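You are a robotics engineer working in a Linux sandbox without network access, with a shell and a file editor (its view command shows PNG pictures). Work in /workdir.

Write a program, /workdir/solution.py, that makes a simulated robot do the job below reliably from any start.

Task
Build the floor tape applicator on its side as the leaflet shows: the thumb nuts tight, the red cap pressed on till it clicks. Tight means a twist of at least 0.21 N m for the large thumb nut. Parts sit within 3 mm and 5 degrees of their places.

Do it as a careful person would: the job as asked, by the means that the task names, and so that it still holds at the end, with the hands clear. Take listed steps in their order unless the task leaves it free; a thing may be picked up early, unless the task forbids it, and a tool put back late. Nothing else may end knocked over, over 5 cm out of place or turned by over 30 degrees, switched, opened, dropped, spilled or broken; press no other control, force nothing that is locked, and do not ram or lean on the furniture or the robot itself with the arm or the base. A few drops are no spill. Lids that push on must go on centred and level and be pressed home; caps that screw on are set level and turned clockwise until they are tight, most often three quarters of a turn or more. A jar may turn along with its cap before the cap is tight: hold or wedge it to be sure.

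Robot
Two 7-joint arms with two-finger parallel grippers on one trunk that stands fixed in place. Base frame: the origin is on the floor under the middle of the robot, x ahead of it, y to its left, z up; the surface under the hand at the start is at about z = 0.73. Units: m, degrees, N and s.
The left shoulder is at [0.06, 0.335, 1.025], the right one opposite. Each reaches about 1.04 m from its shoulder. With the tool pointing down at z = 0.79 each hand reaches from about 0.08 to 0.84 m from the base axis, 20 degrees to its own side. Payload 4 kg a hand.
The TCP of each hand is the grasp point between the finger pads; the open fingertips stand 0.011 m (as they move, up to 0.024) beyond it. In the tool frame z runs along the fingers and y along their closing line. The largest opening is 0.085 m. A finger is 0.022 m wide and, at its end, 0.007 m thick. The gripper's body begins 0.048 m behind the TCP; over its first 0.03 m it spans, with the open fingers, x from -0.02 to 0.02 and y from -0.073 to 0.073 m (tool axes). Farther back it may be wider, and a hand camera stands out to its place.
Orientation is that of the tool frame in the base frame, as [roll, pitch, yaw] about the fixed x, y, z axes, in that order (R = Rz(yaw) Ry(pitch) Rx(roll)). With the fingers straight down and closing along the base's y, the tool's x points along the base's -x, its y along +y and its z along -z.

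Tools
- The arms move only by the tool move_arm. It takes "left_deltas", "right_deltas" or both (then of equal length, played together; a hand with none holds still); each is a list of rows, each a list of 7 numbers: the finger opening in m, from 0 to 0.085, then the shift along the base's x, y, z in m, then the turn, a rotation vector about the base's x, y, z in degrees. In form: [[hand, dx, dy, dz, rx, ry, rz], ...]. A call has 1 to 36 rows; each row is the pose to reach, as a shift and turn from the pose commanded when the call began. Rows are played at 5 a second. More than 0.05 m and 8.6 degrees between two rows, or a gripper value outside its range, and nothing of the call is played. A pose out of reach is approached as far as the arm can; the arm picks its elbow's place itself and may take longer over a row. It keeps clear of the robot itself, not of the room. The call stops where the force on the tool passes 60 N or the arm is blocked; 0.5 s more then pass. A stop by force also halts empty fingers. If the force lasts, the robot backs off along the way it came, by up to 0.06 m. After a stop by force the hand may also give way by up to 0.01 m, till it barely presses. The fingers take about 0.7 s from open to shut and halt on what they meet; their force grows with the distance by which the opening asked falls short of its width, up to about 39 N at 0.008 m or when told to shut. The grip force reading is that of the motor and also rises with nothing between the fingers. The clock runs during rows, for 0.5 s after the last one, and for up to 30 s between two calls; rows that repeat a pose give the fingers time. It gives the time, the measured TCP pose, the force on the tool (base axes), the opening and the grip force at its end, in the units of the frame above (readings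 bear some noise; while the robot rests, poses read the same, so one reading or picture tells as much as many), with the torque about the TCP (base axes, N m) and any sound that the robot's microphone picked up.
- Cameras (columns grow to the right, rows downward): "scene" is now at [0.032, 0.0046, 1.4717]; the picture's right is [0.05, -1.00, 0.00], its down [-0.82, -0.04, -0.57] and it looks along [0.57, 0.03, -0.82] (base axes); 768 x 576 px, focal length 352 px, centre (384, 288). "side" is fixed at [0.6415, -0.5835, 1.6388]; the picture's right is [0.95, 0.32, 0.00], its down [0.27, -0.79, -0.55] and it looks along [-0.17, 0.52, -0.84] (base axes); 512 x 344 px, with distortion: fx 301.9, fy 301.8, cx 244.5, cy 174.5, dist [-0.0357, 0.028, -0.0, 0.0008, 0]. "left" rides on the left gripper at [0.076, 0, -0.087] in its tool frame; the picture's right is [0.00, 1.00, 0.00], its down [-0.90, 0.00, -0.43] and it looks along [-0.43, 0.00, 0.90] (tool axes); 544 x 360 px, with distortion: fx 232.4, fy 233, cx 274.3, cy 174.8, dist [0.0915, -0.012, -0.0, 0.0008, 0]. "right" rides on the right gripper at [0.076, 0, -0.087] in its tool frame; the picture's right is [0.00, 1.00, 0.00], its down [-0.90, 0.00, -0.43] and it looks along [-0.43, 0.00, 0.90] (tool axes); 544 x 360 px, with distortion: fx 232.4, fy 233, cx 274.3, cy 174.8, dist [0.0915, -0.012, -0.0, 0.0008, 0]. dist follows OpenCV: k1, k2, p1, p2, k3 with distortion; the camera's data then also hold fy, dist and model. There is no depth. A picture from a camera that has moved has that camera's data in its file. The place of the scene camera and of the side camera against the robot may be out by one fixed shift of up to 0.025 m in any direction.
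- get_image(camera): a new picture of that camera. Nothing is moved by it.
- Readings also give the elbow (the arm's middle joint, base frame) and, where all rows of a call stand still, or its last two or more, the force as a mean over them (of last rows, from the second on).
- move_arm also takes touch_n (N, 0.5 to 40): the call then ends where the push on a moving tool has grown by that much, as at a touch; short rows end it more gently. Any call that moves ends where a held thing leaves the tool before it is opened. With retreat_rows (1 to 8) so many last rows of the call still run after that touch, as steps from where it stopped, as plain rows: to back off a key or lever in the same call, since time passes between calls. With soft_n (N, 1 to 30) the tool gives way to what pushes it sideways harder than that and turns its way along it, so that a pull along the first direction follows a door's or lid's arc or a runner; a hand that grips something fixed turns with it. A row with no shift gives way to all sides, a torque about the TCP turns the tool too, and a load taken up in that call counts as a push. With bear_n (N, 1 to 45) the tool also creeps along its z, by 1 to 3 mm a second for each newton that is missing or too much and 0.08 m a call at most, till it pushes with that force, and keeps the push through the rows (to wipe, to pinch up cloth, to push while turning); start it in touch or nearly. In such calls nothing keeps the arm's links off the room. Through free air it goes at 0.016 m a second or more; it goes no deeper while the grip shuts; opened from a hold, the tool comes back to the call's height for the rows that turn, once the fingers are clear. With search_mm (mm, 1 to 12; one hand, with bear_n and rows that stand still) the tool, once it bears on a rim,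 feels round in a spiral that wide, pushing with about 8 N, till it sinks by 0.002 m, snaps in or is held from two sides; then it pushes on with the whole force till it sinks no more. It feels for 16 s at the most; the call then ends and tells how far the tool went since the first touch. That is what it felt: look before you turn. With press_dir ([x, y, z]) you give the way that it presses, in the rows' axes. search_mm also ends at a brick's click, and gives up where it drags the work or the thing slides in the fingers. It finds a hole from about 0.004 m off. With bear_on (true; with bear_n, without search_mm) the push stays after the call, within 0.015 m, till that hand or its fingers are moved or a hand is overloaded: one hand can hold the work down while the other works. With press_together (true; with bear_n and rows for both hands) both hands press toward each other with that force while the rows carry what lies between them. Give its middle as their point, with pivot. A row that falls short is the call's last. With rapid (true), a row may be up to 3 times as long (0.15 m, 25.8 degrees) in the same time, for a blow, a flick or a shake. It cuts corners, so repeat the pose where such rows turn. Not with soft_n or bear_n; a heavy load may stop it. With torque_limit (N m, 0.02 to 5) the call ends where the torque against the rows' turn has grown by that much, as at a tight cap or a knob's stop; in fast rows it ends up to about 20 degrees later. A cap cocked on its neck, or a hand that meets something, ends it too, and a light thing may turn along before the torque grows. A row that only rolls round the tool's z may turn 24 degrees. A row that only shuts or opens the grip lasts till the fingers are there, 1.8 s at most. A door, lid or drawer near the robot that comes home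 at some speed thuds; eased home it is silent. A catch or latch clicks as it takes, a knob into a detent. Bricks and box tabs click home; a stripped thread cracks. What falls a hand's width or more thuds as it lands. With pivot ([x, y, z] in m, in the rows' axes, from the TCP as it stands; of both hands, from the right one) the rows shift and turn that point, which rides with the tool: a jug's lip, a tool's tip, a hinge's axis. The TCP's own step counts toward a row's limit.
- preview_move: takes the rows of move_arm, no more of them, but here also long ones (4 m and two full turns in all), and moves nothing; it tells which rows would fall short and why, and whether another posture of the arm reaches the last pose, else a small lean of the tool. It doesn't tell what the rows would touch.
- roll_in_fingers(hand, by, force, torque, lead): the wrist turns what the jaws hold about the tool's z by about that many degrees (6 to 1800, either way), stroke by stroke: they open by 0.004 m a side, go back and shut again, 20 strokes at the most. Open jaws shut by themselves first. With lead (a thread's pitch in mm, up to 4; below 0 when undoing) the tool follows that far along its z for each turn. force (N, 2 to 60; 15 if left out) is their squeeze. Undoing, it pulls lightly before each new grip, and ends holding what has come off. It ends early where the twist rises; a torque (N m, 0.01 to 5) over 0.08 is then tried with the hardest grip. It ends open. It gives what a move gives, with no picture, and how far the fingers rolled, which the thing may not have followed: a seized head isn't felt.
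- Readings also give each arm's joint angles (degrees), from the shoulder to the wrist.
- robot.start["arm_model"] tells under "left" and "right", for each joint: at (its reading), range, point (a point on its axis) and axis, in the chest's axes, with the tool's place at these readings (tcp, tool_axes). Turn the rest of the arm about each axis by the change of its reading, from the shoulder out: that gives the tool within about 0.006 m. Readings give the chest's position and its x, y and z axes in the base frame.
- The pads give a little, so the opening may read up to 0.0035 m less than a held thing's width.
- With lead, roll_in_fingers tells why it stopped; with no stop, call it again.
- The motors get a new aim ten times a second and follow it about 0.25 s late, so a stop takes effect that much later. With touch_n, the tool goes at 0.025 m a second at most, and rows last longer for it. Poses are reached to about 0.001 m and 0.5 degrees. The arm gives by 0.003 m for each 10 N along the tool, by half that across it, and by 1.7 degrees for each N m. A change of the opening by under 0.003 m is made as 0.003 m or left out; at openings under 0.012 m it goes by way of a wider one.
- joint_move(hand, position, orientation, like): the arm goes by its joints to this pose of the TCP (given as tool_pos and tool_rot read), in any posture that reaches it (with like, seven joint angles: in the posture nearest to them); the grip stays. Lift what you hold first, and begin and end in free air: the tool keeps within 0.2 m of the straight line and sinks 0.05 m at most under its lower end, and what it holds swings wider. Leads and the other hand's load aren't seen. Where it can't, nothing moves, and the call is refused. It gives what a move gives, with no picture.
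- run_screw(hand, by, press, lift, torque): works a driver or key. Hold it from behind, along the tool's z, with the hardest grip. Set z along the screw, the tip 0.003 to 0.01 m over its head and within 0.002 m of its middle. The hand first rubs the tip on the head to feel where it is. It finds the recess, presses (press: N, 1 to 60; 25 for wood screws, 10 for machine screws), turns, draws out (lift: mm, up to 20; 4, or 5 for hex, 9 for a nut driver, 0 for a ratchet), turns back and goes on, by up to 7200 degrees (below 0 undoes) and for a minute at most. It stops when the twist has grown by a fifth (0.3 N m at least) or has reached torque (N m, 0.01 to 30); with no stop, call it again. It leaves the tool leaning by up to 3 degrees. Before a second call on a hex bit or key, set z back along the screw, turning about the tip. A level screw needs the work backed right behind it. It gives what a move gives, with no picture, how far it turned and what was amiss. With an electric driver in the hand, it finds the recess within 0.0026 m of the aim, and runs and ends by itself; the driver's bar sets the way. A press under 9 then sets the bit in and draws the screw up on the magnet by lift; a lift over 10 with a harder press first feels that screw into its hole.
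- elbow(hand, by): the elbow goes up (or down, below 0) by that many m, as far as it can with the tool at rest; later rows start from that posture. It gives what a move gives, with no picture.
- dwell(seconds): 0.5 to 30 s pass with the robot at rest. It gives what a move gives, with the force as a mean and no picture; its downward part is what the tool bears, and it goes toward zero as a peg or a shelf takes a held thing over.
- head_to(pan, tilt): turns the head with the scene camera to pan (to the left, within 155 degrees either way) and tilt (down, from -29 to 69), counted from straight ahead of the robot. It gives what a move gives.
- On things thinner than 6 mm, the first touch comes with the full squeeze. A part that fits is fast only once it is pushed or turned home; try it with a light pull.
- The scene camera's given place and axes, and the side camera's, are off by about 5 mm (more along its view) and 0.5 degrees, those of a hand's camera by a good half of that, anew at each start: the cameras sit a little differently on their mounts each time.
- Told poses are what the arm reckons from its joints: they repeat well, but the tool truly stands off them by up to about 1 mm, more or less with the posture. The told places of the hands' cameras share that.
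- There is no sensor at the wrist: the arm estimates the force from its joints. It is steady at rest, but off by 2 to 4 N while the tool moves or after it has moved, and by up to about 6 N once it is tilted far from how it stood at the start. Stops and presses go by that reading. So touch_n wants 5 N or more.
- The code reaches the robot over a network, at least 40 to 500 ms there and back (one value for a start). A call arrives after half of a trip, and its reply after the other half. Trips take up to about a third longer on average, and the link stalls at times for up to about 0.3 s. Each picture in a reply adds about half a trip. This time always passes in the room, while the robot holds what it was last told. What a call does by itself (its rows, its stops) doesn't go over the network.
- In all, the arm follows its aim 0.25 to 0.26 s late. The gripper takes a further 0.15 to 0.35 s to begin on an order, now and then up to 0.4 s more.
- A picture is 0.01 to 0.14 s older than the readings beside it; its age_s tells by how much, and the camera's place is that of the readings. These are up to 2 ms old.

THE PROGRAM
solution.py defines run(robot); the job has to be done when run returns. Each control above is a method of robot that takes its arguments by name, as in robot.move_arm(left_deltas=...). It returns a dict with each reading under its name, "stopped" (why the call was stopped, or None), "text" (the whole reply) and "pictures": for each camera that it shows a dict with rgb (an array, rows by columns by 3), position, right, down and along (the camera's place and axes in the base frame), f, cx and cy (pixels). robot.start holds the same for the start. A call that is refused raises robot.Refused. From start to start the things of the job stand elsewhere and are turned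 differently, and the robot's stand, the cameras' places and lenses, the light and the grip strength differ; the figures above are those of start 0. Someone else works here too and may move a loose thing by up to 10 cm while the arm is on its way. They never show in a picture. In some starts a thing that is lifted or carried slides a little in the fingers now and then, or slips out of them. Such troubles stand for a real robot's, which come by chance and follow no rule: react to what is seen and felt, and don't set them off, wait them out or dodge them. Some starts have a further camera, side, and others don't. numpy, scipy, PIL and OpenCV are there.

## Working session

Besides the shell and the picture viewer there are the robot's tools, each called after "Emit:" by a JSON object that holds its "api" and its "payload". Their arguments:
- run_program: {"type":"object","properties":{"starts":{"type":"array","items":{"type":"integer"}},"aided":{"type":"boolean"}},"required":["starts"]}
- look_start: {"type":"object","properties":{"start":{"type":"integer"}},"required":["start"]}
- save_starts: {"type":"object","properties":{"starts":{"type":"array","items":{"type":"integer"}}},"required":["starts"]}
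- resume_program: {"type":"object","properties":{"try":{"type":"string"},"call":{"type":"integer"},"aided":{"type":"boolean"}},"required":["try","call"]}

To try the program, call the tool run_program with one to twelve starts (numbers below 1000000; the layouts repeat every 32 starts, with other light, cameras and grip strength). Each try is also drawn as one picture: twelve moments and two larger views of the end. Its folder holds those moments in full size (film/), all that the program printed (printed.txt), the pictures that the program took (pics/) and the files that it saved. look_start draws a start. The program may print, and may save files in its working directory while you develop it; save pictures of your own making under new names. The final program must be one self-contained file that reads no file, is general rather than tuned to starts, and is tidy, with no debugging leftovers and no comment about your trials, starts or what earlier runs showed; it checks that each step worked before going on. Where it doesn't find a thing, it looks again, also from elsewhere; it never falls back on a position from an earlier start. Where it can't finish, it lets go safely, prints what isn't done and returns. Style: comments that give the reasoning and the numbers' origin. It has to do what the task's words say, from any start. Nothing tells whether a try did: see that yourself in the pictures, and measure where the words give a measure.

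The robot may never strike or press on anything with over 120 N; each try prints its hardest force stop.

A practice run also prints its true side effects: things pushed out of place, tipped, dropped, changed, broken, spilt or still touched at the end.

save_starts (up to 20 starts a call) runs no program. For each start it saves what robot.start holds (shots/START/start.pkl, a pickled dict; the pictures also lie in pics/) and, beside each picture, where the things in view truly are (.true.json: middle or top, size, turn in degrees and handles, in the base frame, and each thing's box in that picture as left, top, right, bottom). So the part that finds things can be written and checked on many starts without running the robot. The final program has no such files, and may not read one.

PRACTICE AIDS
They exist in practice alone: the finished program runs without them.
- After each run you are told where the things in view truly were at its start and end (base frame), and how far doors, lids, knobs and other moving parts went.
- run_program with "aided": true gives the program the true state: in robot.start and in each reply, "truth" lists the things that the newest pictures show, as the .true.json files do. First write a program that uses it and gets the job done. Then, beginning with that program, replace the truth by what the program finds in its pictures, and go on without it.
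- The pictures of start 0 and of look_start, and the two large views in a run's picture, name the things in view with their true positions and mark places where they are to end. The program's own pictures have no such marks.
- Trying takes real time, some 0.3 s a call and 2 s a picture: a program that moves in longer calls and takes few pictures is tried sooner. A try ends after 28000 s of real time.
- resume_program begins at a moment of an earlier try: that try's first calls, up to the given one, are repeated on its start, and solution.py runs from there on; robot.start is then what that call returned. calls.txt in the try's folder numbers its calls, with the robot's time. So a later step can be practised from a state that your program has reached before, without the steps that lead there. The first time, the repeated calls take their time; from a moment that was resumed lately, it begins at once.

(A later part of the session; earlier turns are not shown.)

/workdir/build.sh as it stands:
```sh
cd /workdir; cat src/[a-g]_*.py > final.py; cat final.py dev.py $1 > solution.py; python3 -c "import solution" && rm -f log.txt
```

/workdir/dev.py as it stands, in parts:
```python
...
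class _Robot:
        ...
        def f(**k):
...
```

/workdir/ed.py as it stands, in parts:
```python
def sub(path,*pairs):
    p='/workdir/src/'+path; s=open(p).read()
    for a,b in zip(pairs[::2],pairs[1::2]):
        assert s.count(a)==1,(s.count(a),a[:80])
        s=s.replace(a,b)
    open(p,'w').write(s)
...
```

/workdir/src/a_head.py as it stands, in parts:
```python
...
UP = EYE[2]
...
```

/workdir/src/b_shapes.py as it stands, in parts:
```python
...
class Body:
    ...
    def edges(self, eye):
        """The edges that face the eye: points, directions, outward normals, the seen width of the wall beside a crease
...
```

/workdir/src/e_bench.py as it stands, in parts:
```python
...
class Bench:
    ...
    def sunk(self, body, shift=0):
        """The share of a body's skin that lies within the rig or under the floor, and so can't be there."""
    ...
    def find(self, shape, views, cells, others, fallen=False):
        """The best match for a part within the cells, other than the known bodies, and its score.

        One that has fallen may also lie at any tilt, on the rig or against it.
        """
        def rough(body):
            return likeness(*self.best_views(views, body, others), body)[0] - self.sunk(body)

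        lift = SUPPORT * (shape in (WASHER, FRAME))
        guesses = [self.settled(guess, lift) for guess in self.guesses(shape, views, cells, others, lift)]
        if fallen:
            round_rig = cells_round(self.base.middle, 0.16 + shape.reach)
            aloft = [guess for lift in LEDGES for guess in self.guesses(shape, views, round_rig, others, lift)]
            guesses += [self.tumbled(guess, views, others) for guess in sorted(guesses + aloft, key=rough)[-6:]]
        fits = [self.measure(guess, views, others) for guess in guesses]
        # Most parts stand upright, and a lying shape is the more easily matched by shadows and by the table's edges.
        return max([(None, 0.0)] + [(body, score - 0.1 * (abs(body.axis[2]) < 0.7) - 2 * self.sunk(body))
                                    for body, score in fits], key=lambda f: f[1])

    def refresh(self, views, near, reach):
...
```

```bash
cd /workdir && sed -n 1,330p src/g_job.py
```

```text
# ----------------------------------------------------------------------------------------------------------------------
# The job
# ----------------------------------------------------------------------------------------------------------------------

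# The leaflet's steps 2 to 8, in order: the part, its stud, and its underside above the mat in mm, which is the sum of
# what lies under it. In step 1 the base frame is laid down, studs up, as it already lies.
Step = namedtuple("Step", "shape stud seat")
STEPS = [Step(DISC, "S", 12), Step(GUIDE, "G", 12), Step(WHEEL, "A", 12),
         Step(TAPE, "S", 16), Step(SPACER, "A", 28),
         Step(HUB, "S", 36), Step(WHEEL, "A", 70),
         Step(HANDLE, "H", 12), Step(PRESSURE, "P", 12),
         Step(FRAME, "A", 86),
         Step(WASHER, "A", 94), Step(WASHER, "P", 94), Step(WASHER, "H", 94),
         Step(CAP, "S", 94), Step(NUT, "A", 96), Step(NUT, "P", 96), Step(NUT, "H", 96)]
FREE_TRAVEL = {NUT: 0.008, CAP: 0.002}  # how far above their seats these meet the thread or the catch
LEAD = 0.00125  # an M8 thread's pitch
TIGHT = 0.33  # N m: the 0.21 asked for, and twice the scatter of a mean of three readings


def seat_of(step):
    """The part at its place, in the base frame's axes. The handle's second hole goes on the pin L."""
    toward_pin = heading(np.subtract(STUDS["L"], STUDS["H"]))
    return Body(step.shape, np.array([*STUDS[step.stud][:2], step.seat]) * MM, spin(toward_pin * (step.shape is HANDLE)))


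class Job:
    def __init__(self, robot):
        self.robot = robot
        self.arms = [Arm(robot, "left"), Arm(robot, "right")]
        self.bench = self.planner = None
        self.held, self.width = None, 0.0  # the part in the working hand, in tool axes, and its width between the pads
        self.grip = self.gripped = self.taken_from = None
        self.sweeps = 0  # searches of half the table that the step may still make
        self.lost_at = None  # where a part left the hand that has not been seen since

    # Getting about ----------------------------------------------------------------------------------------------------

    def safe_height(self, R):
        """The TCP's height at which the hand and what it holds pass over everything on the mat."""
        points = hand_corners(0, R, 0) if self.held is None else np.vstack([hand_corners(0, R, 0), self.held.surface() @ R.T])
        tops = [body.surface()[:, 2].max() + 0.02 for body in self.bench.loose]  # a fallen part may lie on the studs
        return max([self.bench.mat_z + OVER_ALL, *tops]) - points[:, 2].min()

    def rise(self, height=None):
        """Goes straight up, and leans toward the shoulder only after the first 40 mm, if the arm is too short."""
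        arm, height = self.arm, height or self.safe_height(self.arm.R)
        if height - arm.p[2] > 0.002:
            top = at_height(arm.p, height)
            if arm.strain(top, arm.R) > 1 and arm.joints(top, arm.R)[1] > 0.7:
                arm.go(at_height(arm.p, min(height, arm.p[2] + 0.04)))
                top = arm.within_reach(top, arm.R)[0]
            arm.go(top, step=0.03)

    def travel(self, arm, p, R, opening=None):
        """Goes over the top of everything to above the pose, with the other arm out of the way."""
        if arm is not self.arm:
            self.park()
            self.arm = arm
        height = max(self.safe_height(arm.R), self.safe_height(R))
        self.rise(height)
        p = at_height(p, max(p[2], height))
        arm.go(*(arm.within_reach(p, R) if arm.strain(p, R) > 1 else (p, R)), opening)

    def park(self):
        if not self.arm.parked:
            self.travel(self.arm, *self.arm.rest_pose(), FULL_OPEN)
            self.arm.parked = True

    def look_from(self, arm, offset, yaw, pitch=0, centre=None):
        """A picture from a place relative to the rig's middle on the mat. y and yaw count toward the arm's own side."""
        centre = at_height(self.bench.base.middle if centre is None else centre, self.bench.mat_z)
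        R = tool_axes(yaw * arm.side, pitch)
        self.travel(arm, *arm.within_reach(centre + np.array(offset) * [1, arm.side, 1], R), FULL_OPEN)
        return arm.look()

    # Looking round ----------------------------------------------------------------------------------------------------

    def find_rig(self):
        """A first, rough place for the base frame, from the head camera."""
        cells = cells_round(np.array([0.55, 0, 0.73 + MAT_THICKNESS]), (0.35, 0.6))
        for pan, tilt in ((0, 55), (25, 50), (-25, 50), (0, 40), (0, 68)):
            self.robot.head_to(pan=pan, tilt=tilt)
            base = find_base([View(self.robot.get_image(camera="scene")["pictures"]["scene"], Camera())], cells)
            if base:
                self.bench = Bench(base)
                self.planner = Planner(self.bench)
                return
        raise Trouble("the base frame is nowhere to be seen")

    def calibrate(self, arm):
        """Turning the hand shows the camera's sideways error, pitching it the error along the fingers."""
        bench = self.bench
        for height in (0.18, 0.21, 0.16):
            views = [self.look_from(arm, (0, -0.03, height + 0.04), 90)]
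            bench.base = find_base(views, cells_round(at_height(bench.base.middle, bench.mat_z), 0.25)) or bench.base
            views += [self.look_from(arm, (0, 0, height), yaw, pitch) for yaw, pitch in ((90, 22), (90, -20), (180, 0), (270, 0))]
            base, score = calibrate(arm.camera, views, bench.base)
            if score > 0.7:
                bench.base = base
                bench.learn_mat_colour(views)
                return views
        raise Trouble(f"the {arm.name} camera can't be calibrated")

    def sweep(self, arm, further=0.0):
        """Overlapping pictures of the arm's half of the table, from three sides."""
        return [self.look_from(arm, (x * (1 + 5 * further), y + further, 0.21), yaw) for x, y, yaw in
                ((0.09, 0.18, 270), (0.09, 0.34, 270), (0.04, 0.34, 180), (-0.02, 0.34, 90), (-0.02, 0.18, 90))]

    def survey(self):
        views, heights = [], []
        for arm in self.arms:
            views += self.calibrate(arm)
            heights.append(self.bench.base.p[2])
            self.bench.mat_z = np.mean(heights)
            views += self.sweep(arm)
        self.bench.map_table(views)
        self.take_stock(views, self.bench.whole_table())

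    def take_stock(self, views, cells, fallen=False):
        """Looks for each part that is neither on the rig nor known to lie somewhere. Returns whether all are known."""
        bench, complete = self.bench, True
        for shape in RESTS:
            known = [body.shape for body in bench.loose + bench.mounted].count(shape)
            missing = [step.shape for step in STEPS].count(shape) - known
            complete &= all(bench.add_found(shape, views, cells, fallen) for _ in range(missing))
        return complete

    def handiest_arm(self, p):
        """The arm that best reaches a place with its fingers straight down."""
        return min(self.arms, key=lambda arm: arm.strain(p, tool_axes(arm.middle_yaw(p))) + 0.3 * arm.parked
                   + min(self.planner.ease(arm, p, tool_axes(arm.middle_yaw(p))), 9))

    def look_round(self, near):
        """Looks for what has fallen or been moved near a place: from three sides, and if need be from three more."""
        bench, views = self.bench, []
        for centre, yaws in ((near, (-110, 0, 110)), ((near + bench.base.middle) / 2, (125, 55, -55))):
            arm = self.handiest_arm(at_height(centre, bench.mat_z + 0.21))
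            for yaw in arm.side * arm.middle_yaw(centre) + np.array(yaws):
                # The camera looks back under the hand, and has the place in its middle from 50 mm further out.
                views.append(self.look_from(arm, 0.21 * UP - 0.05 * spin(yaw)[:, 0], yaw, centre=centre))
            if length((centre - bench.base.middle)[:2]) < 0.16:
                bench.track(views)
            bench.refresh(views, near, 0.15)
            if self.take_stock(views, cells_round(at_height(near, bench.mat_z), 0.24), fallen=True):
                return

    def parts_like(self, shape):
        """The loose parts of this kind. If none is known, both arms look all over the table, and then further out."""
        bench = self.bench
        while not any(body.shape is shape for body in bench.loose):
            if not self.sweeps:
                raise Lost(f"no {shape.name} is to be found")
            self.sweeps -= 1
            arm = self.arm if self.sweeps % 2 else next(arm for arm in self.arms if arm is not self.arm)
            views = [self.look_from(arm, (0, 0, 0.22), yaw) for yaw in (90, 180, 270)]
            bench.track(views)
            views += self.sweep(arm, 0.08 * (self.sweeps // 2 % 2))
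            bench.refresh(views, bench.base.middle, 1.0)
            self.take_stock(views, bench.whole_table(), fallen=True)
        return [body for body in bench.loose if body.shape is shape]

    # Taking a part ----------------------------------------------------------------------------------------------------

    def choose(self, step, refused):
        """A plan straight to the stud or, where that is much worse, to a spare place. Returns it and which it is."""
        bench, planner, parts = self.bench, self.planner, self.parts_like(step.shape)
        goal = bench.base.carry(seat_of(step)).moved(FREE_TRAVEL.get(step.shape, 0) * UP)
        # One that lies on the rig or against it goes first, before it is in the way.
        rig = cKDTree(points_near(bench.rig(), bench.base.middle)[:, :2])
        parts = [part for part in parts if rig.query(part.surface()[:, :2])[0].min() < 0.025] or parts
        plan = planner.plan(self.arms, parts, [(0, goal)], refused)
        for part in parts if not plan or plan.cost > 4 else ():
            places = planner.spare_places(step.shape, part)
            spare = planner.plan(self.arms, [part], places, refused, plan.cost - 2 if plan else np.inf)
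            if spare:
                return spare, False
        if not plan:
            self.nudge(parts[0])
            raise Trouble(f"there was no room to grip the {step.shape.name}")
        return plan, True

    def nudge(self, part):
        """Pushes a part toward more room with the shut fingers, if a look from nearby bears out that it is there."""
        bench = self.bench
        self.look_round(part.middle)
        same = [body for body in bench.loose if body.shape is part.shape and length(body.middle - part.middle) < 0.006]
        for part in same[:1]:
            push = self.planner.pushing(self.arms, part)
            if not push:
                bench.loose.remove(part)
                bench.doubted.append(part)  # it may be something else
                return
            arm, start, end, R = push
            self.travel(arm, start, R, 0.0)
            self.forget(part)
            arm.go(start + 0.025 * UP, R, step=0.02)
            if not arm.go(start, step=0.004, touch_n=8):
                arm.go(end, step=0.003, touch_n=8)
                arm.go(arm.p + 0.003 * unit(start - end))

    def forget(self, part):
        """For a part that is about to be touched: if anything goes wrong, it has to be looked for anew."""
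        self.bench.loose.remove(part)
        self.lost_at = part.middle

    def fetch(self, step, refused):
        """Takes the step's part so that it can go on its stud, standing it up or handing it over on the way if need be."""
        aim = view = None
        for _ in range(12):
            plan, direct = self.choose(step, refused)
            p, R = hand_for(plan.body, plan.held)
            if view and plan.arm is self.arm and length(plan.part.middle - aim) < 0.02:
                self.take(plan, view, refused)
                if direct:
                    return plan.goal
                self.set_down(plan.goal)
                view = None
            else:
                self.travel(plan.arm, p, R, min(plan.grip.width * MM + 0.03, FULL_OPEN))
                aim, view, known = plan.part.middle, plan.arm.look(), len(self.bench.loose)
                self.bench.refresh([view], aim, 0.14)
                if len(self.bench.loose) < known:
                    self.look_round(aim)
                    view = None
                    if not any(length(body.middle - aim) < 0.1 for body in self.bench.loose if body.shape is step.shape):
                        self.bench.doubted.append(plan.part)
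        raise Trouble(f"the {step.shape.name} doesn't stay where it was seen")

    def take(self, plan, view, refused):
        arm, bench, name = plan.arm, self.bench, plan.part.shape.name
        width, (p, R) = plan.grip.width * MM, hand_for(plan.body, plan.held)
        opening, up = min(width + 2 * plan.grip.play * MM, FULL_OPEN), along_pads(R)
        if length(turn_vector(R @ arm.R.T)) > 8 or length((p - arm.p)[:2]) > 0.025:
            self.travel(arm, p, R)
        # A last look from just above, as it may have been moved meanwhile.
        over = plan.body.surface()[:, 2].max() + 0.012 - hand_corners(p, R, width)[:, 2].min()
        self.forget(plan.part)
        if length((p - bench.base.middle)[:2]) < 0.2:
            arm.go(p + up * (arm.p[2] - p[2]), R, opening)  # among the studs it has to come straight down
        arm.go(p + over * up, R, opening, step=0.03)
        close = arm.look()
        body, score = bench.measure(plan.body, [close], bench.bodies())
        # The hand's shadow dulls the colours, so less is asked of this picture.
        if score < FOUND - 0.2 or length(body.middle - plan.body.middle) > 0.008 or body.axis @ plan.body.axis < 0.9:
            raise Trouble(f"the {name} isn't where it was")
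        body = bench.measure(plan.body, [view, close], bench.bodies())[0]
        flat = self.planner.lies_flat(plan.part)
        if flat:
            body = body.moved(0, turn(swing(body.axis, plan.body.axis)))
        p, R = hand_for(body, self.planner.hold(body, plan.grip, plan.pitch, flat)[0])
        refused.append((p, R))  # until the grip has worked
        arm.go(p + (over - 0.008) * up, R)
        if arm.go(p + flat * 0.001 * UP, step=0.004, touch_n=8) and not flat:
            if arm.p[2] - p[2] > 0.002:
                raise Trouble(f"a finger met something beside the {name}")
            arm.go(p + 0.001 * up)
        if flat:
            arm.send([(arm.p, arm.R)] * 8, bear_n=10, press_dir=[0, 0, -1])
            arm.opening = 0.0
            shut_at = arm.bear([(arm.p, arm.R)] * 7, 10)
            body = body.moved((shut_at[2] - p[2]) * UP)  # the touch tells its height better than the pictures
        else:
            arm.grip(0.0)
            shut_at = arm.p
        gap = float(arm.read("finger_gap"))
        if not width - 0.005 < gap < width + 0.003:  # the pads give by up to 3.5 mm
            arm.grip(max(opening, min(gap + 0.006, FULL_OPEN)))
            raise Trouble(f"the fingers shut to {gap / MM:.0f} mm on the {name}")
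        refused.pop()
        self.held = self.gripped = in_hand(body, shut_at, arm.R)
        self.grip, self.width, self.taken_from, self.lost_at = plan.grip, width, body, None
        arm.go(arm.p + 0.012 * UP, step=0.004)

    def holding(self):
        return self.held is not None and abs(self.arm.read("finger_gap") - self.width) < 0.006

    def part_in_hand(self):
        return from_hand(self.held, self.arm.p, self.arm.R)

    def measure_held(self, view):
        """Fits the part in the fingers. The pads fix it across their faces; along them it may have slid or turned."""
        arm, body, grip = self.arm, self.part_in_hand(), self.grip
        if not self.holding():
            raise Trouble(f"the {body.shape.name} has slipped out")
        # The tape roll and the side frame are held beside their weight, and droop.
        droop, twist = (4 if body.shape in (TAPE, FRAME) else 0.7), 1.5 * (body.shape in (HANDLE, FRAME))
        pivot = body.point(np.array(grip.point) * MM)
        ends = np.array([(*grip.point[:2], grip.low), (*grip.point[:2], grip.high)]) * MM
        mask = view.unexplained(self.bench.bodies(), body)

        def judged(guess, slack, doubt):
            guess, edges = fit([view], guess, slack, axes=arm.R, about=pivot)
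            on_pads = ((guess.point(ends) - arm.p) @ arm.R[:, 2]).min() < fingertip(self.width) + MM
            return guess, (edges + likeness([view], [mask], guess)[0]) * on_pads - doubt

        # One picture tells distance poorly. So the part is taken to sit as it was gripped or last seen, unless it fits
        # clearly better when slid the way that its weight pulls, or far better when moved in any other way.
        fits = [judged(guess, (1.5, 0.5, 0.3, droop, 1, twist), doubt)
                for guess, doubt in ((body, 0), (from_hand(self.gripped, arm.p, arm.R), 0.1))]
        for sideways, doubt in ((0, 0.15), (12, 0.4)):
            shifts = grid(np.arange(-sideways, sideways + 1, 2), [0], np.arange(-6, 17, 2)).reshape(-1, 3) * MM @ arm.R.T
            guesses = []
            for angle in range(-48, 49, 8):
                turned = body.moved(0, turn(angle * arm.R[:, 1]), pivot)
                scores = likeness([view], [mask], turned, shifts) - 3 * length(shifts)
                guesses.append((scores.max() - abs(angle) / 800, angle, turned.moved(shifts[scores.argmax()])))
            for _, angle, guess in [(0, 0, body)] + sorted(guesses, key=lambda guess: -guess[0])[:3]:
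                fits.append(judged(guess, (0.3 + sideways / 3, 0.5, 4, droop, 8, twist), doubt + abs(angle) / 250))
        best, score = max(fits, key=lambda result: result[1])
        self.held = in_hand(best if score > 0.6 else fits[0][0], arm.p, arm.R)
        return score

    def lower(self, goal, height, step, force):
        """Takes the held part down to so far above the goal. Returns how far above that a touch stopped it, or None."""
        p, R = hand_for(goal, self.held)
        if self.arm.go(p + height * UP, R, step=step, touch_n=force):
            return self.arm.p[2] - p[2] - height
        return None

    def lower_home(self, goal):
        """Down to the goal, or as near as the hand gets, by feel over the last 4 mm. Returns whether it got there."""
        drop = self.planner.release_height(goal, self.held, self.width)
        if self.part_in_hand().p[2] - goal.p[2] < drop + 0.006 or self.lower(goal, drop + 0.004, 0.005, 10) is None:
            self.lower(goal, drop or -0.0015, 0.001, 6)
        return self.part_in_hand().p[2] - goal.p[2] < drop + 0.0045

    def let_go(self):
```

```bash
cd /workdir && sed -n 331,630p src/g_job.py; cat dev.py drop.py
```

```text
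        self.lost_at, self.held = self.part_in_hand().middle, None
        self.arm.grip(min(self.width + 0.008, FULL_OPEN))

    def set_down(self, goal):
        p, R = hand_for(goal, self.held)
        self.travel(self.arm, p, R)
        self.arm.go(p + 0.03 * UP, R, step=0.03)
        self.measure_held(self.arm.look())
        self.lower_home(goal)
        self.let_go()
        self.bench.loose.append(goal)
        self.lost_at = None
        self.rise()

    # Putting it on ----------------------------------------------------------------------------------------------------

    def aim(self, step, goal):
        """Looks at the part and the rig in one picture, so that the camera's errors cancel. Returns the goal anew."""
        bench, arm = self.bench, self.arm
        view, before, base = arm.look(), self.held, bench.base
        self.measure_held(view)
        bench.track([view], [self.part_in_hand()])
        goal = bench.base.carry(Body(goal.shape, base.local(goal.p), base.R.T @ goal.R))
        if angle_between(before.axis, self.held.axis) > 6 or length(before.p - self.held.p) > 0.008:
            cost, goal = self.planner.placing(arm, self.held, self.width, [(0, goal)])
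            if np.isinf(cost):
                raise Trouble(f"the {step.shape.name} has slid too far in the fingers")
        return goal

    def bring_over(self, step, goal):
        """Brings the part to 3 mm over the stud's end, correcting its aim till a look no longer changes that much.

        Returns the goal as last seen and the height of the stud's end above it.
        """
        arm, close = self.arm, False
        for _ in range(8):
            p, R = hand_for(goal, self.held)
            tip = self.bench.base.p[2] + STUDS[step.stud][2] * MM - goal.p[2]
            if length((p - arm.p)[:2]) > 0.02 or length(turn_vector(R @ arm.R.T)) > 10:
                self.travel(arm, p, R)
                close = False
            elif close and length(p + (tip + 0.006) * UP - arm.p) < 0.004:
                arm.go(p + (tip + 0.003) * UP, R, step=0.002)
                return goal, tip
            else:
                arm.go(p + (tip + 0.006) * UP, R, step=0.005)
                close = True
            goal = self.aim(step, goal)
        raise Trouble(f"the {step.shape.name} doesn't keep still over its stud")

    def put_on(self, step, goal):
        arm = self.arm
        for _ in range(5):
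            goal, tip = self.bring_over(step, goal)
            # The stud's tapered end leads a part in from 1.5 mm beside it. A stop within 3 mm of the end is a miss.
            depth = min(0.007, tip - 0.002)
            short = self.lower(goal, tip - depth, 0.001, 7)
            on = short is None or depth - short > 0.003 or step.shape is TAPE
            if not on and depth - short < -0.0012:
                # It hangs lower in the fingers than the picture told, and the aim rests on that height.
                self.held = in_hand(self.part_in_hand().moved((depth - short) * UP), arm.p, arm.R)
            elif not on:
                low = arm.bear([(arm.p, arm.R)] * 3, 7, search_mm=3)
                on = hand_for(goal, self.held)[0][2] + tip - low[2] > 0.0035
                goal = goal.moved(at_height(self.part_in_hand().p - goal.p, 0) * on)
            if on and (self.lower_home(goal) or self.jiggle(goal)) and not self.has_tipped():
                self.let_go()
                return
            arm.go(arm.p + (goal.p[2] + tip + 0.006 - self.part_in_hand().p[2]) * UP, step=0.005)
        raise Trouble(f"the {step.shape.name} doesn't go on its stud")

    def has_tipped(self):
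        """A washer that misses the stud turns between the pads under less force than can be felt."""
        if self.held.shape is not WASHER:
            return False
        before = self.held
        self.measure_held(self.arm.look())
        tipped, self.held = angle_between(self.held.axis, before.axis) > 25, before
        return tipped

    def jiggle(self, goal):
        """Frees a part that has stuck on its way down, under a light push. Returns whether it then got to the goal."""
        arm, rows = self.arm, []
        for angle in range(0, 721, 40):
            # The handle is turned to and fro on its stud, so that its second hole finds the pin.
            about = spin(3.5 * np.sin(np.radians(angle / 2)) * (goal.shape is HANDLE))
            circle = (spin(angle)[:, 0] - EYE[0] * (angle % 720 == 0)) * MM
            rows.append((goal.p + about @ (arm.p - goal.p) + circle, about @ arm.R))
        arm.bear(rows, 8)
        return self.lower_home(goal.moved(at_height(self.part_in_hand().p - goal.p, 0)))

    def on_stud(self, step, views):
        """Looks for the step's part along its stud. Returns the best match in the base frame's axes, and its score."""
        bench = self.bench
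        seat, rig = bench.base.carry(seat_of(step)), bench.rig()
        masks = [view.unexplained([body for body in rig if body.shape in STUD_SHAPES.values()]) for view in views]
        shifts = np.arange(0, STUDS[step.stud][2] - step.seat, 2)[:, None] * MM * UP
        hung = seat.moved(shifts[likeness(views, masks, seat, shifts).argmax()])
        play = 5 if step.shape is TAPE else 1 if step.shape in (WASHER, FRAME) else 0.5  # of its bore on the stud
        fits = []
        for guess, slack, doubt in ((seat, 0.5, 0), (seat, 3, 0.05), (hung, 4, 0.1)):
            body, edges = fit(views, guess, (play, play, slack, 0, 0, 2 * (step.shape is HANDLE)), others=rig)
            fits.append((in_hand(body, bench.base.p, bench.base.R), edges + likeness(views, masks, body)[0] - doubt))
        return max(fits, key=lambda result: result[1])

    def look_at_seat(self, step, leeway):
        """The step's part on its stud (None if it isn't there), and whether it is down to so far over its seat.

        One picture that shows it in place will do. Anything else is judged from three sides together.
        """
        arm, bench, seat, views = self.arm, self.bench, seat_of(step), []
        beside = 0.0035 if step.shape is TAPE else 0.0025  # the hub's tapered end will centre the roll
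        for yaw in (None, 120, 240):
            views.append(arm.look() if yaw is None else self.look_from(arm, (0, 0, 0.19), yaw, centre=bench.base.point(seat.p)))
            bench.track(views, [bench.base.carry(seat)])
            body, score = self.on_stud(step, views)
            seen = score > (0.55 if step.shape is SPACER else FOUND)  # steel on a white wheel has little contrast
            if seen and length((body.p - seat.p)[:2]) < beside and body.p[2] - seat.p[2] < leeway:
                return body, True
        return body if seen else None, False

    def check_seat(self, step):
        """Counts the part as mounted if it is down on its seat; a nut or the cap need only be on the stud's end."""
        body, seated = self.look_at_seat(step, 0.003 + 1.4 * FREE_TRAVEL.get(step.shape, 0))
        if body is None:
            raise Trouble(f"the {step.shape.name} isn't on its stud")
        self.lost_at = None
        if not seated:
            self.bench.loose.append(self.bench.base.carry(body))
            raise Trouble(f"the {step.shape.name} isn't down on its seat")
        self.bench.mounted.append(body if step.shape in FREE_TRAVEL else seat_of(step))

    # Making fast ------------------------------------------------------------------------------------------------------

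    def over_stud(self, step, height):
        return self.bench.base.point(np.array([*STUDS[step.stud][:2], height]) * MM)

    def takes_twist(self, zero):
        """Turns the nut on in small steps and never back, as the hand springs back after a stop by torque.

        Returns whether it got tight. Single readings scatter by up to 0.1 N m, and each step adds 0.045 N m. A weak
        grip slips at 0.3 to 0.45 N m, and then shows that much over many steps.
        """
        arm, twists, reached = self.arm, [], 0
        for _ in range(24):
            pose = arm.p, spin(-3) @ arm.R
            arm.send([pose] * 3, pressing=True)
            arm.assume(*pose)  # the next step counts from what it was told, not from where the twist has let it get
            twists.append(arm.read("wrist_torque")[2] - zero)
            reached += len(twists) > 2 and np.mean(twists[-3:]) > TIGHT
            if reached == 2:
                return True
            if len(twists) >= 8 and np.mean(twists[-5:]) < 0.1:
                return False
        return np.mean(twists[-12:]) > 0.26

    def tighten(self, step):
        """Turns the nut clockwise in strokes of 260 degrees, the most that the last joint allows, till it is tight."""
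        bench, arm, width = self.bench, self.handiest_arm(self.over_stud(step, 160)), 0.029
        # The fingertips stay 3 mm over the nut's seat, so that the pads hold it over all of its way down.
        height = step.seat + 3 + fingertip(width) / MM
        start = arm.middle_yaw(self.over_stud(step, height)) + 130
        self.travel(arm, self.over_stud(step, height), tool_axes(start), width + 0.012)
        idle = []  # readings of the twist with open fingers, for its bias
        for _ in range(16):  # the thread is 6 turns long
            idle.append(arm.read("wrist_torque")[2])
            # A grip beside the nut's axis drags the rig, so the rig is measured before each stroke.
            bench.track([arm.look()])
            p = self.over_stud(step, height)
            if length((p - arm.p)[:2]) > 0.005:
                self.travel(arm, p, tool_axes(start))
                continue
            if arm.go(p, step=0.004, touch_n=10):
                raise Trouble("a finger met something beside the nut")
            idle.append(arm.read("wrist_torque")[2])
            if not width - 0.005 < arm.grip(0.0) < width + 0.003:
                raise Trouble(f"the nut on {step.stud} isn't between the fingers")
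            tight = False
            while arm.yaw > start - 245 and not tight:
                yaws = np.arange(arm.yaw, start - 261, -10)
                if arm.send([(p - (start - yaw) / 360 * LEAD * UP, tool_axes(yaw)) for yaw in yaws], torque_limit=0.24):
                    if arm.yaw < start - 200:
                        break  # too near the joint's stop to go on in steps
                    tight = self.takes_twist(np.mean(idle))
            arm.grip(width + 0.012)
            if tight:
                return
            idle.append(arm.read("wrist_torque")[2])
            arm.send([(p, tool_axes(yaw)) for yaw in np.linspace(arm.yaw, start, 16)])
        raise Trouble(f"the nut on {step.stud} doesn't get tight")

    def press_cap(self, step):
        """Presses on the cap with shut fingers, ever harder till it clicks. A push fit takes up to 45 N."""
        arm = self.handiest_arm(self.over_stud(step, 160))
        top = step.seat + CAP_HEIGHT + fingertip(0) / MM
        self.travel(arm, self.over_stud(step, top + 20), tool_axes(arm.middle_yaw(self.over_stud(step, top)) + 60), 0.0)
        clicks = arm.clicks
        for force in (28, 45, 45):
            self.bench.track([arm.look()])
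            arm.go(self.over_stud(step, top + 12))
            arm.go(self.over_stud(step, top - 1), step=0.002, touch_n=6)
            arm.bear([(arm.p, arm.R)] * 10, force)
            if arm.clicks > clicks:
                return
            arm.go(self.over_stud(step, top + 20))
        if not any(arm.clicks for arm in self.arms):
            print("No click was heard from the cap, though it took the full push.")

    def make_fast(self, step):
        (self.tighten if step.shape is NUT else self.press_cap)(step)
        self.rise()
        self.arm.grip(0.05)
        self.bench.mounted.pop()
        body, home = self.look_at_seat(step, 0.0025)
        self.bench.mounted.append(body or seat_of(step))
        if not home:
            raise Trouble(f"the {step.shape.name} on {step.stud} isn't home")

    # The whole --------------------------------------------------------------------------------------------------------

    def recover(self):
        """Gets the hand empty and up in free air. What it still holds is put on bare mat, or else where it came from."""
        arm = self.arm
        if self.holding():
            self.rise()
            goals = self.planner.spare_places(self.held.shape) or [(0, self.taken_from)]
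            cost, goal = self.planner.placing(arm, self.held, self.width, goals)
            if np.isfinite(cost):
                self.set_down(goal)
            else:
                self.lay_down(min((goal.middle for _, goal in goals), key=lambda p: length(p - arm.shoulder)))
        elif self.held is not None:
            self.lost_at, self.held = self.part_in_hand().middle, None
        if arm.opening == 0:
            arm.grip(min(float(arm.read("finger_gap")) + 0.01, FULL_OPEN))
        self.rise()

    def lay_down(self, spot):
        """Lowers the held part as it hangs, and leaves it to be found again."""
        arm = self.arm
        self.travel(arm, arm.p + at_height(spot - self.part_in_hand().middle, 0), arm.R)
        lowest = self.part_in_hand().surface()[:, 2].min()
        arm.go(arm.p - (lowest - self.bench.floor(spot) + 0.005) * UP, step=0.004, touch_n=7)
        self.let_go()

    def do(self, number, step):
        """Does one step, going on from whatever state a mishap leaves."""
        bench, refused, checked = self.bench, [], False
        bench.doubted, self.sweeps = [], 6
        for _ in range(14):
            try:
                self.recover()
                if self.lost_at is not None:
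                    if not checked and length((self.lost_at - bench.base.carry(seat_of(step)).middle)[:2]) < 0.03:
                        checked = True
                        self.check_seat(step)
                    else:
                        near, self.lost_at = self.lost_at, None
                        self.look_round(near)
                if len(bench.mounted) <= number:
                    checked = False
                    self.put_on(step, self.fetch(step, refused))
                    continue
                if step.shape in FREE_TRAVEL:
                    self.make_fast(step)
                return
            except Trouble as trouble:
                print(f"{step.shape.name} on {step.stud}: {trouble}")
        raise Lost(f"the {step.shape.name} couldn't be put on {step.stud}")

    def run(self):
        done = 0
        try:
            for arm in self.arms:
                arm.unfold()
            self.find_rig()
            self.survey()
            for step in STEPS:
                self.do(done, step)
                done += 1
        except (Trouble, Lost) as trouble:
            print(f"Stopped: {trouble}. Not done: " + ", ".join(f"{s.shape.name} on {s.stud}" for s in STEPS[done:]))
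        else:
            print("The applicator is built.")
        for action in (self.recover, self.park) if self.bench else ():
            try:
                action()
            except Trouble as trouble:
                print(f"While withdrawing: {trouble}")


def run(robot):
    Job(robot).run()

# ---- dev hooks ----
import pickle, time as _t
np.set_printoptions(precision=1, suppress=True, linewidth=200)
_LOG = open('log.txt', 'w'); _SHOTS = []; _N = [0]
def dlog(*a): print(*a, file=_LOG, flush=True)
class _Robot:
    def __init__(s, r): s.r = r; s.start = r.start; s.Refused = r.Refused
    def __getattr__(s, name):
        def f(**k):
            r = getattr(s.r, name)(**k); _N[0] += 1
            if name == 'get_image':
                s.pic = r
                if k['camera'] == 'scene': _SHOTS.append(dict(n=_N[0], cam='scene', pic=r['pictures']['scene'], truth=r.get('truth')))
                return r
            h = k.get('hand') or ('left' if 'left_deltas' in k else 'right')
            g = {a: b for a, b in k.items() if not a.endswith('deltas') and a not in ('hand', 'like', 'orientation', 'position')}
            extra = [l for l in r['text'].split('\n') if not l.startswith(('left', 'right', 'time', 'chest', 'head', 'stopped', 'hardest', 'stops so'))]
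            dlog(f"[{_N[0]}] t{r['time']} {h[0]} {name[:4]}", np.array(r[h + '_tool_pos']) * 1e3, np.round(r[h + '_tool_rot']).astype(int), 'F', np.array(r[h + '_wrist_force']), 'Tz', r[h + '_wrist_torque'][2], 'g', round(r[h + '_finger_gap'] * 1e3, 1), r[h + '_grip_force'], 'J', np.round(r[h + '_joint angles']).astype(int)[[2, 6]], 'Ey', round(r[h + '_elbow'][1], 2), g or '', (r['stopped'] or '')[:70], extra or '')
            return r
        return f
_look = Arm.look
def _dlook(self):
    v = _look(self); r = self.robot.pic
    _SHOTS.append(dict(n=_N[0], cam=self.name, pic=r['pictures'][self.name], truth=r.get('truth'), hand=(self.p, self.R, float(self.read('finger_gap'))), mount=self.camera.mount.copy()))
    v.n = _N[0]; dlog(f'[{_N[0]}] look {self.name}')
    return v
Arm.look = _dlook
def _desc(b): return 'None' if b is None else f"{b.shape.name} {np.round(b.middle*1e3,1)} ax{np.round(b.axis,2).tolist()}"
def _truth(name, p):
    T=[t for t in (_SHOTS and _SHOTS[-1]['truth'] or []) if name.split()[-1] in t['name']]
    if not T: return ''
    t=min(T,key=lambda t:length(np.array(t['centre'])-p)); return f"err {np.round((p-t['centre'])*1e3,1)} T{t['tilt']} y{t['yaw']}"
def _wrap(cls, name, after):
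    f=getattr(cls,name)
    def g(self,*a,**k):
        t0=_t.process_time(); r=f(self,*a,**k); dlog('   #',name,after(self,a,r),f'({_t.process_time()-t0:.1f}s)'); return r
    setattr(cls,name,g)
def _note(**k): _SHOTS[-1].setdefault('notes',[]).append(k)
def _pack(b): return (b.shape.name,b.p,b.R)
_wrap(Bench,'add_found',lambda s,a,r:(a[0].name,r and (_note(held=_pack(s.loose[-1])),_desc(s.loose[-1]),_truth(a[0].name,s.loose[-1].middle))[1:] or _truth(a[0].name,np.zeros(3))))
def _tr(s,a,r):
    _note(track=[_pack(b) for b in s.rig()],others=[_pack(b) for b in (a[1] if len(a)>1 else [])])
    return f"{np.round(s.base.p*1e3,1)} {heading(s.base.R[:,0]):.2f} q{r:.2f} "+_truth('chassis',s.base.point([0.0737,0.0593,0.056]))
_wrap(Bench,'track',_tr)
def _mh(s,a,r):
    b=s.part_in_hand(); _note(held=_pack(b))
    T=[t for t in (_SHOTS[-1]['truth'] or []) if b.shape.name.split()[-1] in t['name']]
    tv=T and np.round((min((np.array(t['centre']) for t in T),key=lambda c:length(c-b.middle))-s.arm.p)@s.arm.R*1e3-s._m0*1e3,0)
    return f"slid{tv} q{r:.2f} {np.round(s.held.p*1e3,1)} ax{np.round(s.held.axis,3).tolist()} "+_truth(b.shape.name,b.middle)
_wrap(Job,'measure_held',_mh)
_wrap(Job,'choose',lambda s,a,r:f"{_desc(r[0].part)} {r[0].arm.name} pitch {r[0].pitch} d{r[0].grip.depth} p{r[0].grip.play} cost {r[0].cost:.2f} direct {r[1]} "+_truth(r[0].part.shape.name,r[0].part.middle))
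_wrap(Job,'take',lambda s,a,r:setattr(s,'_m0',s.held.middle) or f"held {np.round(s.held.p*1e3,1)} ax{np.round(s.held.axis,3).tolist()}")
_wrap(Job,'look_at_seat',lambda s,a,r:r[0] and (_note(held=_pack(s.bench.base.carry(r[0]))),r[1],np.round((r[0].p-seat_of(a[0]).p)*1e3,1),_truth(r[0].shape.name,s.bench.base.carry(r[0]).middle))[1:])
_wrap(Job,'on_stud',lambda s,a,r:round(r[1],2))
_wrap(Job,'takes_twist',lambda s,a,r:(round(a[0],2),r))
_wrap(Job,'calibrate',lambda s,a,r:(np.round(s.bench.base.p*1e3,1),np.round(a[0].camera.mount*[1e3,1e3,1e3,57.3,57.3,57.3],1)))
_wrap(Planner,'pushing',lambda s,a,r:r and (np.round(r[1]*1e3),np.round((r[2]-r[1])*1e3)))
_do=Job.do
def _ddo(self,n,step):
    dlog(f'=== {n} {step.shape.name} {step.stud} call {_N[0]} t{self.arm.reply["time"]}')
    _STATE[_N[0]]=dict(n=n,base=_pack(self.bench.base),mounted=[_pack(b) for b in self.bench.mounted],loose=[_pack(b) for b in self.bench.loose],mat_z=self.bench.mat_z,arm=self.arm.name,
        cams=[(a.camera.mount,a.camera.mat,a.p,a.R,a.yaw,a.opening,a.parked) for a in self.arms],geo=(self.bench.mat,self.bench.table,self.bench.bare if not _STATE else None),leaf=[(b.shape.solids[0].b[1],b.p,b.R) for b in self.bench.leaflet])
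    _do(self,n,step)
    if n==globals().get('STOP_AFTER'): raise Lost('dev stop')
Job.do=_ddo; _STATE={}
_print=print
def print(*a,**k):
    _print(*a,**k)
    if 'file' not in k: dlog('!!!',*a)
_run = run
def run(robot):
    try: _run(_Robot(robot))
    finally: pickle.dump(_SHOTS, open('shots.pkl', 'wb')); pickle.dump(_STATE, open('state.pkl', 'wb'))

# ---- dev only: lets go of parts at random moments, to test the recovery ----
_D=dict(k=None,job=None,rng=None,seen=set()); _SALT=1; _PDROP=0.42
_take0=Job.take
def _take(self,plan,view,refused):
    _D['k']=None; _take0(self,plan,view,refused); _D['job']=self
    if _D['rng'] is None: _D['rng']=np.random.default_rng(int(abs(np.array(self.robot.start['left_tool_pos'])).sum()*1e5)+_SALT)
    n=len(self.bench.mounted); first=n not in _D['seen']; _D['seen'].add(n)
    if first and _D['rng'].random()<_PDROP*(0.6 if plan.part.shape in(WASHER,NUT) else 1): _D['k']=int(_D['rng'].integers(6,38))
Job.take=_take
_send0=Arm.send
def _send(self,poses,pressing=False,**g):
    j=_D['job']
    if g or pressing or j is None or j.held is None: _D['k']=None
    if _D['k'] is not None:
        k=_D['k']; _D['k']-=len(poses)
        if _D['k']<0:
            _D['k']=None; poses=(list(poses)+[poses[-1]]*3)[:k+3][:36]
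            rows=[[float(x) for x in (self.opening if i<k else min(j.width+0.012,FULL_OPEN),*(p-self.p),*turn_vector(R@self.R.T))] for i,(p,R) in enumerate(poses)]
            self.call('move_arm',**{self.name+'_deltas':rows}); self.assume(*self.measured()); self.yaw=self.unwound(self.p,self.R)
            dlog('!!! DROP',j.held.shape.name); self.grip(0.0); raise Trouble('dev drop')
    return _send0(self,poses,pressing,**g)
Arm.send=_send
```

```bash
cd /workdir && cat ed.py && cat t17.py t37.py && cat > x.py <<'E'
from ed import *
sub('e_bench.py', '''        # Most parts stand upright, and a lying shape is the more easily matched by shadows and by the table's edges.
        return max([(None, 0.0)] + [(body, score - 0.1 * (abs(body.axis[2]) < 0.7) - 2 * self.sunk(body))
                                    for body, score in fits], key=lambda f: f[1])''',
'''        # Most parts stand upright, and a lying shape is the more easily matched by shadows and by the table's edges.
        # A fit may be up to 5 mm too low without being wrong.
        return max([(None, 0.0)] + [(body, score - 0.1 * (abs(body.axis[2]) < 0.7) - 2 * self.sunk(body, 0.005 * UP))
                                    for body, score in fits], key=lambda f: f[1])''')
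E
python3 x.py && ./build.sh && export OMP_NUM_THREADS=1 && time python3 t17.py 6 9 14 8
```

```text
def sub(path,*pairs):
    p='/workdir/src/'+path; s=open(p).read()
    for a,b in zip(pairs[::2],pairs[1::2]):
        assert s.count(a)==1,(s.count(a),a[:80])
        s=s.replace(a,b)
    open(p,'w').write(s)
def between(path,a,b,new):
    p='/workdir/src/'+path; s=open(p).read(); i=s.index(a); j=s.index(b,i); open(p,'w').write(s[:i]+new+s[j:])
from lib import *
import sys
ORDER=[FRAME,TAPE,HUB,PRESSURE,HANDLE,DISC,WHEEL,WHEEL,GUIDE,CAP,WASHER,WASHER,WASHER,NUT,NUT,NUT,SPACER]
for s in map(int,sys.argv[1:]):
    V=survey_views(s); B=tbodies(s); t0=time.time()
    base=calibrate(V['left'][0].camera,V['left'][:5],B[-1])[0]
    be=Bench(base)
    for h in V: be.learn_mat_colour(V[h][:5])
    views=sum(V.values(),[]); be.map_table(views)
    c,ax,half=be.mat; print();print(s,end='');(s,'mat',(c-at_height(base.p,0))*1e3,round(heading(ax[:,0]),1),half*2e3,'leaflet',[((l.p-base.p)*1e3,round(heading(l.R[:,0]),1),l.shape.solids[0].b[1]*2e3) for l in be.leaflet],'table',be.table[2]*2e3,round(time.time()-t0,1))
    for sh in ORDER if len(V)>1 else [FRAME,PRESSURE,HANDLE,DISC,WHEEL,WHEEL,WASHER,WASHER,WASHER,NUT,SPACER]:
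        t0=time.time(); b,sc=be.find(sh,views,be.whole_table(),be.bodies())
        tb=sorted([t for t in B if t.shape is sh],key=lambda t:length(t.middle-b.middle)) if b else []
        if b and sc>0.8: be.loose.append(b)
        if tb and length(b.middle-tb[0].middle)<0.004 and abs(np.sin(np.radians(angle_between(b.axis,tb[0].axis))))<0.1: print(f' {sh.name[-5:]} {sc:.2f}/{time.time()-t0:.0f}s',end=''); continue
        print(f'\n  {sh.name:16s}{sc:.2f}',b and (b.middle*1e3).round(0),b and f'tilt {angle_between(b.axis,UP):.0f}',tb and (((b.middle-tb[0].middle)*1e3).round(1),round(angle_between(tb[0].axis,UP))),f'{time.time()-t0:.1f}s')
from rl import *
import sys
class R0: pass
def mkarms(b,run):
    st=pickle.load(open('shots/1/start.pkl','rb')); r=R0(); r.start=st
    A=[Arm(r,'left'),Arm(r,'right')]
    for a in A: a.assume(*a.rest_pose()); a.yaw=a.unwound(a.p,a.R); a.parked=True
    return A
def case(run,n,shape,ns,near,show=True):
    b,V,D=restore(run,n); views=[V(k) for k in ns]; near=np.array(near)*MM
    same=[x for x in b.loose if x.shape is shape]
    T=[t for k in ns for t in (D[k]['truth'] or []) if shape.name.split()[-1] in t['name']]
    t=min(T,key=lambda t:length(np.array(t['centre'])-near)) if T else None
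    gone=[x for x in same if not any(length(x.middle-np.array(q['centre']))<0.01 for q in T)] or same
    b.loose.remove(min(gone,key=lambda x:length(x.middle-near)))
    b.track(views); t0=time.time(); body,sc=b.find(shape,views,cells_round(at_height(near,b.mat_z),0.24),b.bodies(),True)
    print(run,shape.name,round(sc,2),body.middle*1e3,'tilt',round(angle_between(body.axis,UP)),'truth',t and (t['centre'],t['tilt']),f'{time.time()-t0:.1f}s')
    b.loose.append(body); P=Planner(b); A=mkarms(b,run); goal=b.base.carry(seat_of(STEPS[n])).moved(FREE_TRAVEL.get(shape,0)*UP)
    for name,goals in (('direct',[(0,goal)]),('spare',P.spare_places(shape,body))):
        t0=time.time(); pl=P.plan(A,[body],goals,[]); print('  ',name,pl and (round(pl.cost,2),pl.arm.name,pl.pitch,pl.grip.point,pl.grip.depth,pl.grip.play,hand_for(pl.body,pl.held)[1][2]),f'{time.time()-t0:.1f}s')
    t0=time.time(); pu=P.pushing(A,body); print('   push',pu and (pu[1]*1e3,(pu[2]-pu[1])*1e3,pu[3][2]),f'{time.time()-t0:.1f}s')
    return [crop(v,body.middle,[body],40,3) for v in views[:3]]
if __name__=='__main__':
    ims=case('025_start6',4,SPACER,(150,152,154),(528,70,900))+case('025_start14',2,WHEEL,(110,112,114),(440,50,900))+case('025_start8',4,SPACER,(172,174,176),(537,0,800))+case('025_start0',13,CAP,(341,343,346),(647,-238,800))
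    mont(ims,6,'v/a.png',list(range(len(ims))))

6 frame 1.90/3s oller 1.59/2s andle 1.32/7s  disc 1.87/3s wheel 1.87/1s wheel 1.80/1s asher 1.83/1s asher 1.79/0s asher 1.78/0s b nut 1.63/2s pacer 1.14/1s
9 frame 1.78/3s  roll 1.62/2s l hub 1.65/6s oller 1.45/3s andle 1.24/10s  disc 1.70/5s wheel 1.74/2s wheel 1.62/2s oller 1.41/2s
  red cap         1.64 [ 680. -419.  739.] tilt 180 [] 2.4s
 asher 1.37/1s asher 1.33/1s asher 1.32/1s b nut 1.57/2s b nut 1.49/2s
  thumb nut       1.30 [536. 333. 753.] tilt 90 (array([-34.7, 458.4,   6.3]), 0) 1.9s
 pacer 1.40/1s
14 frame 1.83/3s oller 1.53/1s andle 1.16/5s  disc 1.86/2s wheel 1.56/2s wheel 1.52/1s asher 1.78/1s asher 1.73/0s asher 1.62/0s b nut 1.49/2s pacer 1.43/1s
8 frame 1.89/3s  roll 1.47/2s l hub 1.64/5s oller 1.41/2s andle 1.34/6s  disc 1.56/5s wheel 1.83/2s wheel 1.81/2s oller 1.26/2s
  red cap         1.54 [ 768. -466.  748.] tilt 0 [] 2.2s
 asher 1.41/1s asher 1.41/1s asher 1.36/1s b nut 1.53/2s b nut 1.50/2s b nut 1.42/2s pacer 1.54/2s
real	2m15.437s
user	2m12.981s
sys	0m3.556s
```

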